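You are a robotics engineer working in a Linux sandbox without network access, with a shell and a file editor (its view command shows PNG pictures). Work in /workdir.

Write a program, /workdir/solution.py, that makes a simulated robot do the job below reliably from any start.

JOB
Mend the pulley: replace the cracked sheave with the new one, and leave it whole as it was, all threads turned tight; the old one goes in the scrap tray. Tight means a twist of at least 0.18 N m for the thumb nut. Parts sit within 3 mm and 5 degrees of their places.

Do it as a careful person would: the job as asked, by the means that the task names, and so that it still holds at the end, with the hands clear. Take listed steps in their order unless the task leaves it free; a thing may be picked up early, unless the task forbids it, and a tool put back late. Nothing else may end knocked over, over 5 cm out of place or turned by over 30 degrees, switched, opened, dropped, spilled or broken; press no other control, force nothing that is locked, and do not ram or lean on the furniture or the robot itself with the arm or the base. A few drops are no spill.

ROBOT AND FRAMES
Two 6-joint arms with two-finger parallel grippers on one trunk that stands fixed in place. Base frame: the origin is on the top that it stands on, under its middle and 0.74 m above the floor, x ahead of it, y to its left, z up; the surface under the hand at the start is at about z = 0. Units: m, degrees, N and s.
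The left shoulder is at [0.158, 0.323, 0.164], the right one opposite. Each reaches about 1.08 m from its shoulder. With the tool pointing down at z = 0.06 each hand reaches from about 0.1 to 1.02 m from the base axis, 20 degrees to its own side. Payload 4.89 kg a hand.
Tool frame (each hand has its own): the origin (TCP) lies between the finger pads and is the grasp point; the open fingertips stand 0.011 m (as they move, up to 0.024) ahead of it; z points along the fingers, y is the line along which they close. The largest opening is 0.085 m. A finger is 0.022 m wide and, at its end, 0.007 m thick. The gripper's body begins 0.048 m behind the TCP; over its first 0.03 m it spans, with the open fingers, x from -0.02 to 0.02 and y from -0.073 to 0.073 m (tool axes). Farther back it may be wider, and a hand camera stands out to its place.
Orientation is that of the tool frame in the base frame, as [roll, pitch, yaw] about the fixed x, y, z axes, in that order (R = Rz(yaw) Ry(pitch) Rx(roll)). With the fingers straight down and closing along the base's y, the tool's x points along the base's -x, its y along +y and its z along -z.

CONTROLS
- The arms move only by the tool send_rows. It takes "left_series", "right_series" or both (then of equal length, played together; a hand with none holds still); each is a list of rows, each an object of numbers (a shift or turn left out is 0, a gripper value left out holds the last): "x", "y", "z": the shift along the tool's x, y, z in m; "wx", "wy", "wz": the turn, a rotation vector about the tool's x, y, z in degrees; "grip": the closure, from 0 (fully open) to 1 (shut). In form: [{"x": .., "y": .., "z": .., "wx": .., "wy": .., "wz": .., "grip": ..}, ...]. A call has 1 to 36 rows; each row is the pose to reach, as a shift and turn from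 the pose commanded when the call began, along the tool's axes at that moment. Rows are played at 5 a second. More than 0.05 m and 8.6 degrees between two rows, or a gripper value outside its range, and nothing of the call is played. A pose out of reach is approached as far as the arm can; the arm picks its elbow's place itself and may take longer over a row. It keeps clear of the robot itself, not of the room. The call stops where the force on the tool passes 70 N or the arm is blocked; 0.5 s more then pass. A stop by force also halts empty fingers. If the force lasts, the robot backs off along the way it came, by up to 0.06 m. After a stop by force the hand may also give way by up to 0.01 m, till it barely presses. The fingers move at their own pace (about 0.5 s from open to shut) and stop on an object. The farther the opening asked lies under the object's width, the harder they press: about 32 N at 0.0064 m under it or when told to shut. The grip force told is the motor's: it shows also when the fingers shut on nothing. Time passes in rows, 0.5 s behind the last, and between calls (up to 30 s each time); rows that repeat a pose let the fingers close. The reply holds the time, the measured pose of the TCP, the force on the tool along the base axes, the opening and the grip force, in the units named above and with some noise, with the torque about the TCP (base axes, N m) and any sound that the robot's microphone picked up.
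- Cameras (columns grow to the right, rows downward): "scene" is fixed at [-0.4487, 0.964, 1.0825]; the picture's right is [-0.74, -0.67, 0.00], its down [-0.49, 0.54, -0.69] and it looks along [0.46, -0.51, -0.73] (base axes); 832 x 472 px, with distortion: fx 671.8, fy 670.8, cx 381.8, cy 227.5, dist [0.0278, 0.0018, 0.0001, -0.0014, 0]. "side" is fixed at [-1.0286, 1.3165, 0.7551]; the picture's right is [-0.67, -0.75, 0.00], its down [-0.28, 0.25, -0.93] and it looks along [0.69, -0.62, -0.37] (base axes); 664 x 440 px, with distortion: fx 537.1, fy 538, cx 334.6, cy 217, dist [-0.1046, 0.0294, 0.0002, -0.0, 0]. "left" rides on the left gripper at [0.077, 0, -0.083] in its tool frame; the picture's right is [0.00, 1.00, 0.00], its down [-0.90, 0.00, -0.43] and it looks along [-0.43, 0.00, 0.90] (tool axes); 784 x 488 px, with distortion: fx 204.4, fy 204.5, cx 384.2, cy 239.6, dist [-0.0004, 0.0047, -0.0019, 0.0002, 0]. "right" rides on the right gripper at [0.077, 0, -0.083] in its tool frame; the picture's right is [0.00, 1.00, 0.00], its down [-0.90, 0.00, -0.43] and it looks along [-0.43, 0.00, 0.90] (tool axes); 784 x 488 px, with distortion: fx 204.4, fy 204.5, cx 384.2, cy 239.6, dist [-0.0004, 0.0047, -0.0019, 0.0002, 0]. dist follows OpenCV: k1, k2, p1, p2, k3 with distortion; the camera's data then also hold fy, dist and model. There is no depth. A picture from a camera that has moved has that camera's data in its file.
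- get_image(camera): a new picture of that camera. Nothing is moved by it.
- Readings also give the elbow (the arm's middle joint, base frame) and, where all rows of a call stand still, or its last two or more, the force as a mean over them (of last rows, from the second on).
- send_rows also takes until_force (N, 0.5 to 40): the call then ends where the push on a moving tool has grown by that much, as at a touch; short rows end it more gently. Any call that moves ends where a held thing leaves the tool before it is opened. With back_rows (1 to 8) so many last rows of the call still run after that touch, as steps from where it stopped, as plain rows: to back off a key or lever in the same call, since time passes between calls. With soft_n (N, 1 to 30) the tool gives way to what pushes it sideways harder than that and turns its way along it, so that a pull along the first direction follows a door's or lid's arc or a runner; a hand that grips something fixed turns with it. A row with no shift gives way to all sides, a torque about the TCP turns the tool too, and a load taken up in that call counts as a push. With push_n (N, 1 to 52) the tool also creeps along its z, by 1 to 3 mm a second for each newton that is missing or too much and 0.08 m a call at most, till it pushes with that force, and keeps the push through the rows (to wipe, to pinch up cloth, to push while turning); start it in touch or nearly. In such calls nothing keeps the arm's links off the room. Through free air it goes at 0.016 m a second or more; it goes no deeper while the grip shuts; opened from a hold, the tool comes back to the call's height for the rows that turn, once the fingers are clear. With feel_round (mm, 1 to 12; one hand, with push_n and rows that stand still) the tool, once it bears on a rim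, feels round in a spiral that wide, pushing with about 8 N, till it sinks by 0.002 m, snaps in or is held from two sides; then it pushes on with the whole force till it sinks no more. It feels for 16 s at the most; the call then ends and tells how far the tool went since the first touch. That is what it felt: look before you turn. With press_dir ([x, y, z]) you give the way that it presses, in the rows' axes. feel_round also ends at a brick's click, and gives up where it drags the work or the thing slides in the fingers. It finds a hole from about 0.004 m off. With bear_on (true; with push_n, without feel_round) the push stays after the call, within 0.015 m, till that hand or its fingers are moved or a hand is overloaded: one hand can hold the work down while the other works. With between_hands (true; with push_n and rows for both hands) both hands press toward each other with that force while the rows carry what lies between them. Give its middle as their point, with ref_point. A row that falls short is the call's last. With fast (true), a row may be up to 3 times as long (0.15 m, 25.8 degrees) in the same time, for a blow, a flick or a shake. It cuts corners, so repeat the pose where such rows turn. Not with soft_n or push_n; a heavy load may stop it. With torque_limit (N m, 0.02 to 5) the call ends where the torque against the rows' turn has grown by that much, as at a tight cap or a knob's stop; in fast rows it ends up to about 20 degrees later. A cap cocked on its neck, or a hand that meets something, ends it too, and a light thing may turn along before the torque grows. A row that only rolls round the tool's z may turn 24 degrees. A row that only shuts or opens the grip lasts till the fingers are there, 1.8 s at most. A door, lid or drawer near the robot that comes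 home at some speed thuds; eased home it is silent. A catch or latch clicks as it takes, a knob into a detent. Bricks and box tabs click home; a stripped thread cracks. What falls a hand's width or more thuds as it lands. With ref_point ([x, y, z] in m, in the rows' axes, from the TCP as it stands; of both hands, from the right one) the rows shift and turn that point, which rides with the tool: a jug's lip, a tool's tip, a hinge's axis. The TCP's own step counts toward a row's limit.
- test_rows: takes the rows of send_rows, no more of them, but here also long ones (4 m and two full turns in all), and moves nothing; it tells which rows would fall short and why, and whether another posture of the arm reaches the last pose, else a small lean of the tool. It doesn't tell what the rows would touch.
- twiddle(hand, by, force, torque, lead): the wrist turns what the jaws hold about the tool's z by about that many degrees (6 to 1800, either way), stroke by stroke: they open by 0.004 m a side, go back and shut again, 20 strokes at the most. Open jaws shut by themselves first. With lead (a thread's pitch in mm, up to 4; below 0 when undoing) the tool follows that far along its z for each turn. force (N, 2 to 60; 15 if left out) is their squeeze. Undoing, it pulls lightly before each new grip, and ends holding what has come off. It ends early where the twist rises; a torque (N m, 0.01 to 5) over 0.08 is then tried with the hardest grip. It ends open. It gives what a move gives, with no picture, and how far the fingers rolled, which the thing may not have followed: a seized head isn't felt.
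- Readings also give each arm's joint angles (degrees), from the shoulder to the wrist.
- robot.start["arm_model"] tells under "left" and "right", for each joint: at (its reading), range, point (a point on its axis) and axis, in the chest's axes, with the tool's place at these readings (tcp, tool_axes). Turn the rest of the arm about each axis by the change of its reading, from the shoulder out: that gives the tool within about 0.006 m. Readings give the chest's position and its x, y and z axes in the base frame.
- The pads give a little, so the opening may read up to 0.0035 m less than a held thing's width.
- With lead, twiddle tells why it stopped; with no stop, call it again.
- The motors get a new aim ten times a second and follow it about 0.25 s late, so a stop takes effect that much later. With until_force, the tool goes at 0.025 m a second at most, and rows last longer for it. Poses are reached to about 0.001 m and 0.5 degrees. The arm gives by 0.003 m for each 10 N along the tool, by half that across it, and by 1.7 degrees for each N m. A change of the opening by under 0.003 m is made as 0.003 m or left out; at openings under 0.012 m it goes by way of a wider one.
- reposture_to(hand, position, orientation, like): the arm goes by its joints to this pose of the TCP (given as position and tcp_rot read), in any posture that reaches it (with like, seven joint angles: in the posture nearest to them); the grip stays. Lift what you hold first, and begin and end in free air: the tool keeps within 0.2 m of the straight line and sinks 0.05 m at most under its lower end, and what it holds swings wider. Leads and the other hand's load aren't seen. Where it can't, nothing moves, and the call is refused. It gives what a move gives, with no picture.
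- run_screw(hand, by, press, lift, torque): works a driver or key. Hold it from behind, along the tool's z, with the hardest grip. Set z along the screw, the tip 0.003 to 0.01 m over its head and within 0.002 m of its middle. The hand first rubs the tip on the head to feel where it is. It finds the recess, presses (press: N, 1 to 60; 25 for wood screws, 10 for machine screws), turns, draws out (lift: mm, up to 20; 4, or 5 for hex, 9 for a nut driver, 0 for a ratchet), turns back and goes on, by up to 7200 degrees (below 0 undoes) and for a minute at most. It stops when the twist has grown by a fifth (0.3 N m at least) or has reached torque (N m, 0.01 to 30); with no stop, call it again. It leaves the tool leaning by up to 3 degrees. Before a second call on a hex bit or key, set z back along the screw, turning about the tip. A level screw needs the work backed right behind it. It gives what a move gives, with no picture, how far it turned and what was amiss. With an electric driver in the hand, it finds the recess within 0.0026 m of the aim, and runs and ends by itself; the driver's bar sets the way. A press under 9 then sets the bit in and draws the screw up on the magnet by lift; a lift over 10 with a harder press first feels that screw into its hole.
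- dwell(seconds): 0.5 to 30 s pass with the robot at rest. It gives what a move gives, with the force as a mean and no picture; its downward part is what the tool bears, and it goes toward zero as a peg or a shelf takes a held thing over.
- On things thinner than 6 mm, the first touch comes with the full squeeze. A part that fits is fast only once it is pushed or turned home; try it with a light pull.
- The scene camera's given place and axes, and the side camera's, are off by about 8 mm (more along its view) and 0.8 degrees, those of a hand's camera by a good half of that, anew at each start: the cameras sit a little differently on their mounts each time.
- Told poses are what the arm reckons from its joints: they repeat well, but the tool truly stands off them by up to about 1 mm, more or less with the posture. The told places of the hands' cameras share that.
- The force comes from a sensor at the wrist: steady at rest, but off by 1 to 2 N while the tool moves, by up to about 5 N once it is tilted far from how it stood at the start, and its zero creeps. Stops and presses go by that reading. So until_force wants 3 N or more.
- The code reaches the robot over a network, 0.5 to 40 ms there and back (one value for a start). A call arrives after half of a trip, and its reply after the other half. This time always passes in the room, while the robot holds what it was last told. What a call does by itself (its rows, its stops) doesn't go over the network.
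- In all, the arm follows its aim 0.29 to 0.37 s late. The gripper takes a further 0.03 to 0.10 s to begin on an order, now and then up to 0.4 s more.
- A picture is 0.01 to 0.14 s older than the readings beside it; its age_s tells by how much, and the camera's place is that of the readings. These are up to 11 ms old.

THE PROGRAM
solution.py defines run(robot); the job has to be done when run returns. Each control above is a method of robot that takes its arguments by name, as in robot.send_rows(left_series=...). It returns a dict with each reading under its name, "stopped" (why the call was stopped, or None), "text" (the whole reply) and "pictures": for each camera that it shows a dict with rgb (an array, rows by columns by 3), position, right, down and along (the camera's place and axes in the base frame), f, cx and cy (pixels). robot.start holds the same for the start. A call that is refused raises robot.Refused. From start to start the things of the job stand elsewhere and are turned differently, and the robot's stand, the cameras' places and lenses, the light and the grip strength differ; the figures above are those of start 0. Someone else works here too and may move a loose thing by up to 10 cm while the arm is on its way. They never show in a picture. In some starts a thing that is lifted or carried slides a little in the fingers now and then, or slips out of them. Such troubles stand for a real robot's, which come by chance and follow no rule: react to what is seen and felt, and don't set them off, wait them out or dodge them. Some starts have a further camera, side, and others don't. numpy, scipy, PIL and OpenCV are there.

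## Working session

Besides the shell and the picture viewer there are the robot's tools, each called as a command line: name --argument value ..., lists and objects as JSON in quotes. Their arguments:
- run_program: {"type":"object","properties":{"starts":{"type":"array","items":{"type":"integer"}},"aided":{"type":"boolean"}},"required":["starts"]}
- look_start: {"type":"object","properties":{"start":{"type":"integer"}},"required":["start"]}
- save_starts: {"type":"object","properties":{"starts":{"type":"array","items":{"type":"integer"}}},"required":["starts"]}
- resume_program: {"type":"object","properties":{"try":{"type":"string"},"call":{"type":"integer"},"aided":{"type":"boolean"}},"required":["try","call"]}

Start 0 reads:
time_s: 0.0
left_position: [0.4504, 0.6243, 0.3432]
left_tcp_rot: [-179.9, 0.0, -179.9]
left_contact_force: [0.0, 0.0, 0.0]
left_ft_torque: [0.0, 0.0, 0.0]
left_opening: 0.0851
left_grip_force: 0.1
left_joint angles: [-45.4, -9.8, 0.0, 99.5, 89.6, 89.9, -45.3]
left_elbow: [0.0141, 0.3641, 0.5832]
right_position: [0.3871, 0.0305, 0.326]
right_tcp_rot: [180.0, 0.0, 179.9]
right_contact_force: [0.0, 0.0, 0.0]
right_ft_torque: [0.0, 0.0, 0.0]
right_opening: 0.0851
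right_grip_force: 0.0
right_joint angles: [40.1, 6.6, 0.0, 86.0, 92.7, 90.0, 40.2]
right_elbow: [0.093, -0.3829, 0.5861]
chest position: [-0.0001, -0.0001, 0.164]
chest axes: [[1.0, 0.0, 0.0], [0.0, 1.0, 0.0], [0.0, 0.0, 1.0]]
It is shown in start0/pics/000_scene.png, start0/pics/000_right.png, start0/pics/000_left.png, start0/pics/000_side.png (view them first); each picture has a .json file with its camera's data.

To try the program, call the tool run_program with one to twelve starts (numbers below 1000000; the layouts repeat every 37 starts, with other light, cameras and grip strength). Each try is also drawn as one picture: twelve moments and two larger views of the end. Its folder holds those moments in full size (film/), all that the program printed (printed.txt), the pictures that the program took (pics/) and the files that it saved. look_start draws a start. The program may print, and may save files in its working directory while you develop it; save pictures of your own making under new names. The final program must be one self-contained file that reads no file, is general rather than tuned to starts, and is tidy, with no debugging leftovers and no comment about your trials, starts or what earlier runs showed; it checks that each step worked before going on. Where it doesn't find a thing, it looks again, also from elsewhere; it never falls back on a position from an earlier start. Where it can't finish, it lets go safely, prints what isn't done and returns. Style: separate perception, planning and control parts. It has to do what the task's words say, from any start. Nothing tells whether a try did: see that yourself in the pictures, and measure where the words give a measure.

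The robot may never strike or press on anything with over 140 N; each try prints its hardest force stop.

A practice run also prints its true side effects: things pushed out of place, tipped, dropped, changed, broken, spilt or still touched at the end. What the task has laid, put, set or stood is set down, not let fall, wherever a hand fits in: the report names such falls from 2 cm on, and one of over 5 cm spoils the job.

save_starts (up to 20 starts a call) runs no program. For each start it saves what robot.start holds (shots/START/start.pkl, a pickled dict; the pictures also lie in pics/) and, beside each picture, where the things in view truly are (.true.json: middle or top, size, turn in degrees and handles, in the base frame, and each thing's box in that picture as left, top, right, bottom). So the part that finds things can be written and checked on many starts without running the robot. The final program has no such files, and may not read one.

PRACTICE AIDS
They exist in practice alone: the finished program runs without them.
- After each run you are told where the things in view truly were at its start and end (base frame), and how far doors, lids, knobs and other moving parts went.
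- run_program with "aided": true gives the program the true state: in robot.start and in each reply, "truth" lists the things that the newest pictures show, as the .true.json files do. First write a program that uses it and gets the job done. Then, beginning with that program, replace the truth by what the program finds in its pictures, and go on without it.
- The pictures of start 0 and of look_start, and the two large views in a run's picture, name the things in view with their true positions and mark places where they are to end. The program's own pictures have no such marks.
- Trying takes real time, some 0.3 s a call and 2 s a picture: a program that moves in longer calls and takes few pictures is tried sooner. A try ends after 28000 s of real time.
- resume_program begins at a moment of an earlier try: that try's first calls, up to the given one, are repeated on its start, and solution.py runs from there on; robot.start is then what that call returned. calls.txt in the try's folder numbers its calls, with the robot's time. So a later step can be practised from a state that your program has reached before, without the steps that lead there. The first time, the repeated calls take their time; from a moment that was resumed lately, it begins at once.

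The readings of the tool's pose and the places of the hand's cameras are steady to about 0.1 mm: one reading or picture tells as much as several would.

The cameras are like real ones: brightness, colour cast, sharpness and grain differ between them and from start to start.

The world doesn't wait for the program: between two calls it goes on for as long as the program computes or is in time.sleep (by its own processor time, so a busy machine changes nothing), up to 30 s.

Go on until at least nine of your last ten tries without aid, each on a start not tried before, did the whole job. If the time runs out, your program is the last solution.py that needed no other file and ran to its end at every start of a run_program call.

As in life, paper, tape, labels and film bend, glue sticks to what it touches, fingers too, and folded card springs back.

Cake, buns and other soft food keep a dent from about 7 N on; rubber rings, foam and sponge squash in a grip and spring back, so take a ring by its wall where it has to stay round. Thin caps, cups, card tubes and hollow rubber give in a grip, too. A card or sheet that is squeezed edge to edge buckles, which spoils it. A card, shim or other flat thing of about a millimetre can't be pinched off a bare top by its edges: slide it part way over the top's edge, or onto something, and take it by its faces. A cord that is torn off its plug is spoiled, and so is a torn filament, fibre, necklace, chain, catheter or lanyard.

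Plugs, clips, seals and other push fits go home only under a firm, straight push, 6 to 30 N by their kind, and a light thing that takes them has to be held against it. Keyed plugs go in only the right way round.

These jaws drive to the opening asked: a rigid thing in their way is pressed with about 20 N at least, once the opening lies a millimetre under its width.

```bash
cd /workdir; ls -laR . | head -50; cat start0/pics/*.json; nproc; free -g; python3 -c "import cv2, numpy, scipy; print(cv2.__version__, numpy.__version__, scipy.__version__)"
```

```text
.:
total 16
drwxr-xr-x  4 agent agent 4096 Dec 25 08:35 .
drwxr-xr-x 22 root  root  4096 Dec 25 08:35 ..
drwxr-xr-x  2 agent agent 4096 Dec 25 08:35 pics
drwxr-xr-x  3 agent agent 4096 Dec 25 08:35 start0

./pics:
total 8
drwxr-xr-x 2 agent agent 4096 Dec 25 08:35 .
drwxr-xr-x 4 agent agent 4096 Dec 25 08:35 ..

./start0:
total 12
drwxr-xr-x 3 agent agent 4096 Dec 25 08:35 .
drwxr-xr-x 4 agent agent 4096 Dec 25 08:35 ..
drwxr-xr-x 2 agent agent 4096 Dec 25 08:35 pics

./start0/pics:
total 2012
drwxr-xr-x 2 agent agent   4096 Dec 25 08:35 .
drwxr-xr-x 3 agent agent   4096 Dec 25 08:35 ..
-rw-r--r-- 1 agent agent    275 Jan  1  1970 000_left.json
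-rw-r--r-- 1 agent agent 483799 Jan  1  1970 000_left.png
-rw-r--r-- 1 agent agent    276 Jan  1  1970 000_right.json
-rw-r--r-- 1 agent agent 576549 Jan  1  1970 000_right.png
-rw-r--r-- 1 agent agent    277 Jan  1  1970 000_scene.json
-rw-r--r-- 1 agent agent 532900 Jan  1  1970 000_scene.png
-rw-r--r-- 1 agent agent    276 Jan  1  1970 000_side.json
-rw-r--r-- 1 agent agent 433858 Jan  1  1970 000_side.png
{"position": [0.3733, 0.6246, 0.4254], "right": [-0.0033, 1.0, -0.002], "down": [0.9021, 0.0038, 0.4315], "along": [0.4315, -0.0004, -0.9022], "f": 204.4, "cx": 384.2, "cy": 239.6, "fy": 204.5, "dist": [-0.0004, 0.0047, -0.0019, 0.0002, 0], "model": "radial", "age_s": 0.033}{"position": [0.3111, 0.0307, 0.4087], "right": [-0.0002, 1.0, -0.0013], "down": [0.9022, 0.0007, 0.4314], "along": [0.4314, -0.0011, -0.9022], "f": 204.4, "cx": 384.2, "cy": 239.6, "fy": 204.5, "dist": [-0.0004, 0.0047, -0.0019, 0.0002, 0], "model": "radial", "age_s": 0.037}{"position": [-0.4487, 0.964, 1.0825], "right": [-0.7422, -0.6701, 0.0], "down": [-0.4871, 0.5395, -0.6869], "along": [0.4603, -0.5098, -0.7268], "f": 671.8, "cx": 381.8, "cy": 227.5, "fy": 670.8, "dist": [0.0278, 0.0018, 0.0001, -0.0014, 0], "model": "radial", "age_s": 0.076}{"position": [-1.0286, 1.3165, 0.7551], "right": [-0.6655, -0.7464, 0.0], "down": [-0.2789, 0.2487, -0.9275], "along": [0.6923, -0.6173, -0.3737], "f": 537.1, "cx": 334.6, "cy": 217.0, "fy": 538.0, "dist": [-0.1046, 0.0294, 0.0002, -0.0, 0], "model": "radial", "age_s": 0.111}2
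               total        used        free      shared  buff/cache   available
Mem:               3           0           3           0           0           3
Swap:              0           0           0
4.12.0 2.3.5 1.16.1
```

View /workdir/start0/pics/000_scene.png

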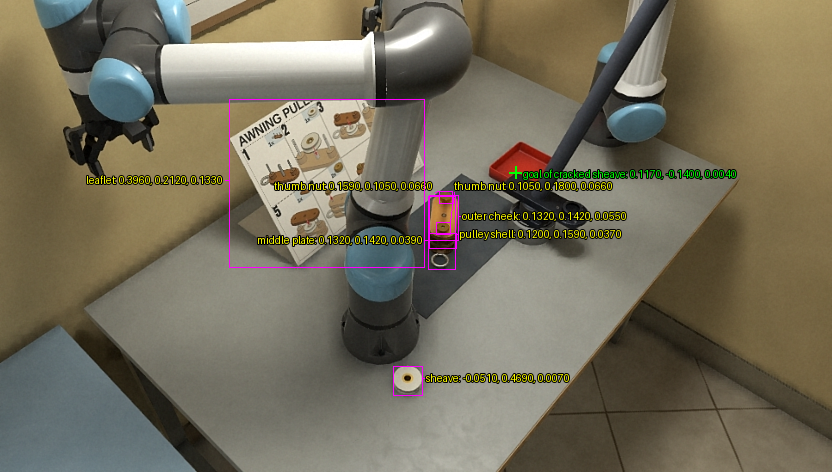

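View /workdir/start0/pics/000_right.png

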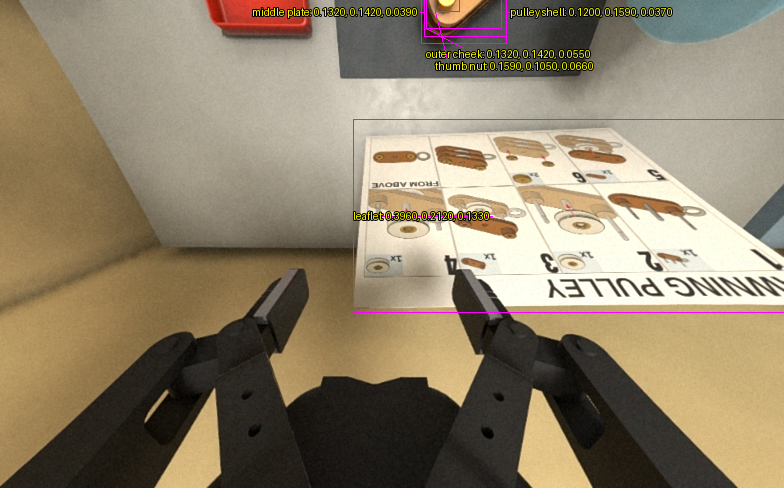

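View /workdir/start0/pics/000_left.png

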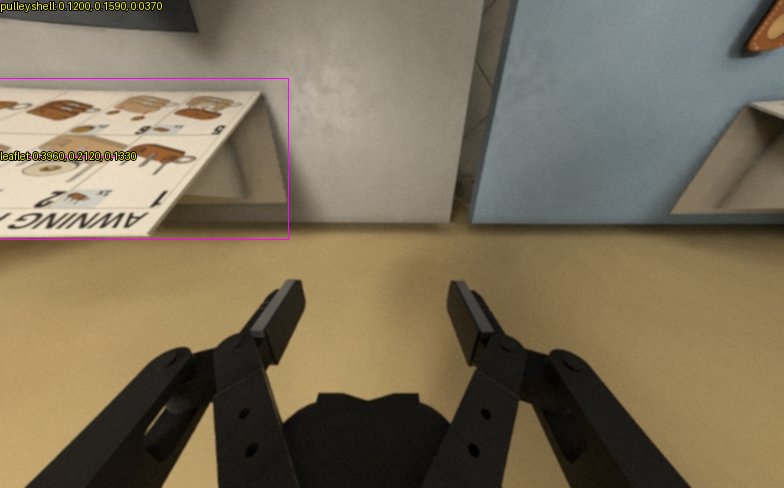

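View /workdir/start0/pics/000_side.png

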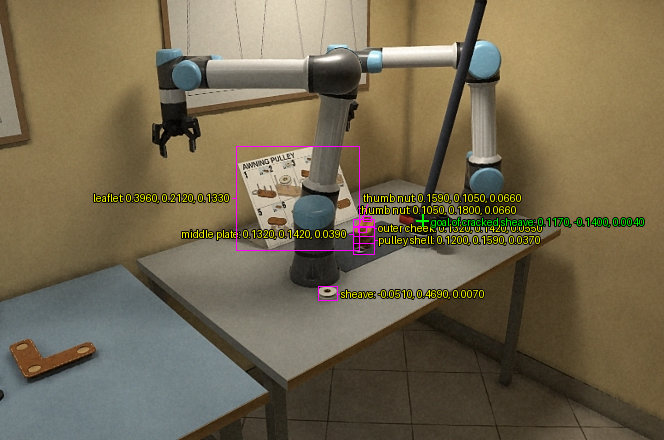

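save_starts --starts '[0,1,2,3,4,5,6,7,8,9,10,11,12,13,14,15,16,17,18,19]'

```text
shots/0: start.pkl, pics/000_scene.true.json, pics/000_right.true.json, pics/000_left.true.json, pics/000_side.true.json
shots/1: start.pkl, pics/000_scene.true.json, pics/000_right.true.json, pics/000_left.true.json, pics/000_side.true.json
shots/2: start.pkl, pics/000_scene.true.json, pics/000_right.true.json, pics/000_left.true.json, pics/000_side.true.json
shots/3: start.pkl, pics/000_scene.true.json, pics/000_right.true.json, pics/000_left.true.json, pics/000_side.true.json
shots/4: start.pkl, pics/000_scene.true.json, pics/000_right.true.json, pics/000_left.true.json, pics/000_side.true.json
shots/5: start.pkl, pics/000_scene.true.json, pics/000_right.true.json, pics/000_left.true.json, pics/000_side.true.json
shots/6: start.pkl, pics/000_scene.true.json, pics/000_right.true.json, pics/000_left.true.json, pics/000_side.true.json
shots/7: start.pkl, pics/000_scene.true.json, pics/000_right.true.json, pics/000_left.true.json, pics/000_side.true.json
shots/8: start.pkl, pics/000_scene.true.json, pics/000_right.true.json, pics/000_left.true.json, pics/000_side.true.json
shots/9: start.pkl, pics/000_scene.true.json, pics/000_right.true.json, pics/000_left.true.json, pics/000_side.true.json
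shots/10: start.pkl, pics/000_scene.true.json, pics/000_right.true.json, pics/000_left.true.json, pics/000_side.true.json
shots/11: start.pkl, pics/000_scene.true.json, pics/000_right.true.json, pics/000_left.true.json, pics/000_side.true.json
shots/12: start.pkl, pics/000_scene.true.json, pics/000_right.true.json, pics/000_left.true.json, pics/000_side.true.json
shots/13: start.pkl, pics/000_scene.true.json, pics/000_right.true.json, pics/000_left.true.json, pics/000_side.true.json
shots/14: start.pkl, pics/000_scene.true.json, pics/000_right.true.json, pics/000_left.true.json, pics/000_side.true.json
shots/15: start.pkl, pics/000_scene.true.json, pics/000_right.true.json, pics/000_left.true.json, pics/000_side.true.json
shots/16: start.pkl, pics/000_scene.true.json, pics/000_right.true.json, pics/000_left.true.json, pics/000_side.true.json
shots/17: start.pkl, pics/000_scene.true.json, pics/000_right.true.json, pics/000_left.true.json, pics/000_side.true.json
shots/18: start.pkl, pics/000_scene.true.json, pics/000_right.true.json, pics/000_left.true.json, pics/000_side.true.json
shots/19: start.pkl, pics/000_scene.true.json, pics/000_right.true.json, pics/000_left.true.json, pics/000_side.true.json
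```

```bash
cd /workdir; ls -R shots/0 shots/1; cat shots/0/pics/000_scene.true.json; echo; cat shots/1/pics/000_scene.true.json; python3 -c "
import pickle, pprint
s=pickle.load(open('shots/0/start.pkl','rb'))
for k,v in s.items():
    if k=='pictures':
        for c,p in v.items(): print(c,{a:(b if a!='rgb' else b.shape) for a,b in p.items()})
    else: print(k, v)
"
```

```text
shots/0:
pics
start.pkl

shots/0/pics:
000_left.json
000_left.png
000_left.true.json
000_right.json
000_right.png
000_right.true.json
000_scene.json
000_scene.png
000_scene.true.json
000_side.json
000_side.png
000_side.true.json

shots/1:
pics
start.pkl

shots/1/pics:
000_left.json
000_left.png
000_left.true.json
000_right.json
000_right.png
000_right.true.json
000_scene.json
000_scene.png
000_scene.true.json
000_side.json
000_side.png
000_side.true.json
{"time_s": 0.0, "things": [{"name": "pulley shell", "centre": [0.12, 0.159, 0.037], "size": [0.169, 0.056, 0.069], "yaw": -55.0, "tilt": 0, "foot_top_z": [0.002, 0.071], "box": [428, 196, 455, 269]}, {"name": "sheave", "centre": [-0.051, 0.469, 0.007], "size": [0.052, 0.052, 0.014], "yaw": 10.0, "tilt": 0, "foot_top_z": [0.0, 0.014], "box": [393, 366, 422, 395]}, {"name": "middle plate", "centre": [0.132, 0.142, 0.039], "size": [0.128, 0.056, 0.024], "yaw": -55.0, "tilt": 0, "foot_top_z": [0.027, 0.051], "box": [429, 233, 456, 248]}, {"name": "outer cheek", "centre": [0.132, 0.142, 0.055], "size": [0.128, 0.056, 0.009], "yaw": -55.0, "tilt": 0, "foot_top_z": [0.051, 0.06], "box": [429, 195, 458, 240]}, {"name": "thumb nut", "centre": [0.105, 0.18, 0.066], "size": [0.026, 0.026, 0.013], "yaw": -55.0, "tilt": 0, "foot_top_z": [0.06, 0.073], "box": [436, 222, 450, 234]}, {"name": "thumb nut", "centre": [0.159, 0.105, 0.066], "size": [0.026, 0.026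, 0.013], "yaw": -55.0, "tilt": 0, "foot_top_z": [0.06, 0.073], "box": [439, 191, 452, 203]}, {"name": "scrap", "top": [0.117, -0.14, 0.004], "size": [0.124, 0.104], "yaw": -90.0}, {"name": "leaflet", "centre": [0.396, 0.212, 0.133], "size": [0.42, 0.193, 0.265], "yaw": -89.0, "tilt": 0, "foot_top_z": [0.0, 0.265], "box": [229, 99, 424, 267]}]}
{"time_s": 0.0, "things": [{"name": "pulley shell", "centre": [0.121, 0.102, 0.037], "size": [0.169, 0.056, 0.069], "yaw": -94.0, "tilt": 0, "foot_top_z": [0.002, 0.071], "box": [396, 265, 454, 340]}, {"name": "sheave", "centre": [-0.072, 0.277, 0.007], "size": [0.052, 0.052, 0.014], "yaw": 116.0, "tilt": 0, "foot_top_z": [0.0, 0.014], "box": [268, 258, 298, 283]}, {"name": "middle plate", "centre": [0.12, 0.081, 0.039], "size": [0.128, 0.056, 0.024], "yaw": -94.0, "tilt": 0, "foot_top_z": [0.027, 0.051], "box": [402, 281, 455, 332]}, {"name": "outer cheek", "centre": [0.12, 0.081, 0.055], "size": [0.128, 0.056, 0.009], "yaw": -94.0, "tilt": 0, "foot_top_z": [0.051, 0.06], "box": [403, 263, 457, 323]}, {"name": "thumb nut", "centre": [0.123, 0.127, 0.066], "size": [0.026, 0.026, 0.013], "yaw": -94.0, "tilt": 0, "foot_top_z": [0.06, 0.073], "box": [410, 260, 426, 275]}, {"name": "thumb nut", "centre": [0.117, 0.035, 0.066], "size": [0.026, 0.026, 0.013], "yaw": -94.0, "tilt": 0, "foot_top_z": [0.06, 0.073], "box": [433, 299, 451, 315]}, {"name": "leaflet", "centre": [0.386, 0.199, 0.133], "size": [0.42, 0.193, 0.265], "yaw": -93.0, "tilt": 0, "foot_top_z": [0.0, 0.265], "box": [423, 49, 574, 314]}]}stopped None
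text time_s: 0.0
left_position: [0.4504, 0.6243, 0.3432]
left_tcp_rot: [-179.9, 0.0, -179.9]
left_contact_force: [0.0, 0.0, 0.0]
left_ft_torque: [0.0, 0.0, 0.0]
left_opening: 0.0851
left_grip_force: 0.1
left_joint angles: [-45.4, -9.8, 0.0, 99.5, 89.6, 89.9, -45.3]
left_elbow: [0.0141, 0.3641, 0.5832]
right_position: [0.3871, 0.0305, 0.326]
right_tcp_rot: [180.0, 0.0, 179.9]
right_contact_force: [0.0, 0.0, 0.0]
right_ft_torque: [0.0, 0.0, 0.0]
right_opening: 0.0851
right_grip_force: 0.0
right_joint angles: [40.1, 6.6, 0.0, 86.0, 92.7, 90.0, 40.2]
right_elbow: [0.093, -0.3829, 0.5861]
chest position: [-0.0001, -0.0001, 0.164]
chest axes: [[1.0, 0.0, 0.0], [0.0, 1.0, 0.0], [0.0, 0.0, 1.0]]
time_s 0.0
left_position [0.4504, 0.6243, 0.3432]
left_tcp_rot [-179.9, 0.0, -179.9]
left_contact_force [0.0, 0.0, 0.0]
left_ft_torque [0.0, 0.0, 0.0]
left_opening 0.0851
left_grip_force 0.1
left_joint angles [-45.4, -9.8, 0.0, 99.5, 89.6, 89.9, -45.3]
left_elbow [0.0141, 0.3641, 0.5832]
right_position [0.3871, 0.0305, 0.326]
right_tcp_rot [180.0, 0.0, 179.9]
right_contact_force [0.0, 0.0, 0.0]
right_ft_torque [0.0, 0.0, 0.0]
right_opening 0.0851
right_grip_force 0.0
right_joint angles [40.1, 6.6, 0.0, 86.0, 92.7, 90.0, 40.2]
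right_elbow [0.093, -0.3829, 0.5861]
chest position [-0.0001, -0.0001, 0.164]
chest axes [[1.0, 0.0, 0.0], [0.0, 1.0, 0.0], [0.0, 0.0, 1.0]]
scene {'position': array([-0.4487,  0.964 ,  1.0825]), 'right': array([-0.7422, -0.6701,  0.    ]), 'down': array([-0.4871,  0.5395, -0.6869]), 'along': array([ 0.4603, -0.5098, -0.7268]), 'f': 671.8, 'cx': 381.8, 'cy': 227.5, 'fy': 670.8, 'dist': array([ 0.0278,  0.0018,  0.0001, -0.0014,  0.    ]), 'model': 'radial', 'age_s': 0.076, 'rgb': (472, 832, 3)}
right {'position': array([0.3111, 0.0307, 0.4087]), 'right': array([-2.0e-04,  1.0e+00, -1.3e-03]), 'down': array([9.022e-01, 7.000e-04, 4.314e-01]), 'along': array([ 0.4314, -0.0011, -0.9022]), 'f': 204.4, 'cx': 384.2, 'cy': 239.6, 'fy': 204.5, 'dist': array([-0.0004,  0.0047, -0.0019,  0.0002,  0.    ]), 'model': 'radial', 'age_s': 0.037, 'rgb': (488, 784, 3)}
left {'position': array([0.3733, 0.6246, 0.4254]), 'right': array([-0.0033,  1.    , -0.002 ]), 'down': array([0.9021, 0.0038, 0.4315]), 'along': array([ 4.315e-01, -4.000e-04, -9.022e-01]), 'f': 204.4, 'cx': 384.2, 'cy': 239.6, 'fy': 204.5, 'dist': array([-0.0004,  0.0047, -0.0019,  0.0002,  0.    ]), 'model': 'radial', 'age_s': 0.033, 'rgb': (488, 784, 3)}
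side {'position': array([-1.0286,  1.3165,  0.7551]), 'right': array([-0.6655, -0.7464,  0.    ]), 'down': array([-0.2789,  0.2487, -0.9275]), 'along': array([ 0.6923, -0.6173, -0.3737]), 'f': 537.1, 'cx': 334.6, 'cy': 217.0, 'fy': 538.0, 'dist': array([-0.1046,  0.0294,  0.0002, -0.    ,  0.    ]), 'model': 'radial', 'age_s': 0.111, 'rgb': (440, 664, 3)}
arm_model {'left': {'at': [-45.37, -9.82, 0.0, 99.46, 89.63, 89.92, -45.26], 'range': [[-170.0, 170.0], [-95.0, 112.0], [0.0, 0.0], [2.0, 164.0], [-66.0, 273.0], [-170.0, 170.0], [-175.0, 175.0]], 'point': [[0.06, 0.42, 0.0], [0.1582, 0.3231, 0.0], [0.1582, 0.3231, 0.0], [0.0141, 0.3635, 0.4188], [0.2895, 0.6425, 0.4212], [0.3798, 0.5533, 0.4212], [0.4502, 0.6243, 0.3212]], 'axis': [[0.0, 0.0, -1.0], [-0.7117, 0.7025, 0.0], [0.0, 0.0, 0.0], [-0.7117, 0.7025, 0.0], [0.7117, -0.7025, 0.0], [0.7025, 0.7117, -0.0003], [-0.0008, 0.0012, 1.0]], 'slides': [False, False, False, False, False, False, False], 'tcp': [0.4503, 0.6242, 0.1792], 'tool_axes': [[-1.0, -0.002, -0.0008], [-0.002, 1.0, -0.0012], [0.0008, -0.0012, -1.0]]}, 'right': {'at': [40.11, 6.6, 0.0, 86.03, 92.65, 90.03, 40.19], 'range': [[-170.0, 170.0], [-95.0, 112.0], [0.0, 0.0], [2.0, 164.0], [-66.0, 273.0], [-170.0, 170.0], [-175.0, 175.0]], 'point': [[0.06, -0.42, 0.0], [-0.0289, -0.3145, 0.0], [-0.0289, -0.3145, 0.0], [0.0928, -0.3832, 0.4222], [0.3923, -0.1309, 0.4042], [0.3105, -0.0338, 0.4042], [0.387, 0.0307, 0.3043]], 'axis': [[0.0, 0.0, 1.0], [-0.6443, 0.7648, 0.0], [0.0, 0.0, 0.0], [-0.6443, 0.7648, 0.0], [0.6443, -0.7648, 0.0], [-0.7648, -0.6443, -0.0004], [0.0006, -0.0002, -1.0]], 'slides': [False, False, False, False, False, False, False], 'tcp': [0.3871, 0.0306, 0.1622], 'tool_axes': [[-1.0, 0.0013, -0.0006], [0.0013, 1.0, -0.0002], [0.0006, -0.0002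, -1.0]]}}
```

save_starts --starts '[20,21,22,23,24,25,26,27,28,29,30,31,32,33,34,35,36,37,38,39]'

```text
shots/20: start.pkl, pics/000_scene.true.json, pics/000_right.true.json, pics/000_left.true.json, pics/000_side.true.json
shots/21: start.pkl, pics/000_scene.true.json, pics/000_right.true.json, pics/000_left.true.json, pics/000_side.true.json
shots/22: start.pkl, pics/000_scene.true.json, pics/000_right.true.json, pics/000_left.true.json, pics/000_side.true.json
shots/23: start.pkl, pics/000_scene.true.json, pics/000_right.true.json, pics/000_left.true.json, pics/000_side.true.json
shots/24: start.pkl, pics/000_scene.true.json, pics/000_right.true.json, pics/000_left.true.json, pics/000_side.true.json
shots/25: start.pkl, pics/000_scene.true.json, pics/000_right.true.json, pics/000_left.true.json, pics/000_side.true.json
shots/26: start.pkl, pics/000_scene.true.json, pics/000_right.true.json, pics/000_left.true.json, pics/000_side.true.json
shots/27: start.pkl, pics/000_scene.true.json, pics/000_right.true.json, pics/000_left.true.json, pics/000_side.true.json
shots/28: start.pkl, pics/000_scene.true.json, pics/000_right.true.json, pics/000_left.true.json, pics/000_side.true.json
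shots/29: start.pkl, pics/000_scene.true.json, pics/000_right.true.json, pics/000_left.true.json, pics/000_side.true.json
shots/30: start.pkl, pics/000_scene.true.json, pics/000_right.true.json, pics/000_left.true.json, pics/000_side.true.json
shots/31: start.pkl, pics/000_scene.true.json, pics/000_right.true.json, pics/000_left.true.json, pics/000_side.true.json
shots/32: start.pkl, pics/000_scene.true.json, pics/000_right.true.json, pics/000_left.true.json, pics/000_side.true.json
shots/33: start.pkl, pics/000_scene.true.json, pics/000_right.true.json, pics/000_left.true.json, pics/000_side.true.json
shots/34: start.pkl, pics/000_scene.true.json, pics/000_right.true.json, pics/000_left.true.json, pics/000_side.true.json
shots/35: start.pkl, pics/000_scene.true.json, pics/000_right.true.json, pics/000_left.true.json, pics/000_side.true.json
shots/36: start.pkl, pics/000_scene.true.json, pics/000_right.true.json, pics/000_left.true.json, pics/000_side.true.json
shots/37: start.pkl, pics/000_scene.true.json, pics/000_right.true.json, pics/000_left.true.json, pics/000_side.true.json
shots/38: start.pkl, pics/000_scene.true.json, pics/000_right.true.json, pics/000_left.true.json, pics/000_side.true.json
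shots/39: start.pkl, pics/000_scene.true.json, pics/000_right.true.json, pics/000_left.true.json, pics/000_side.true.json
```

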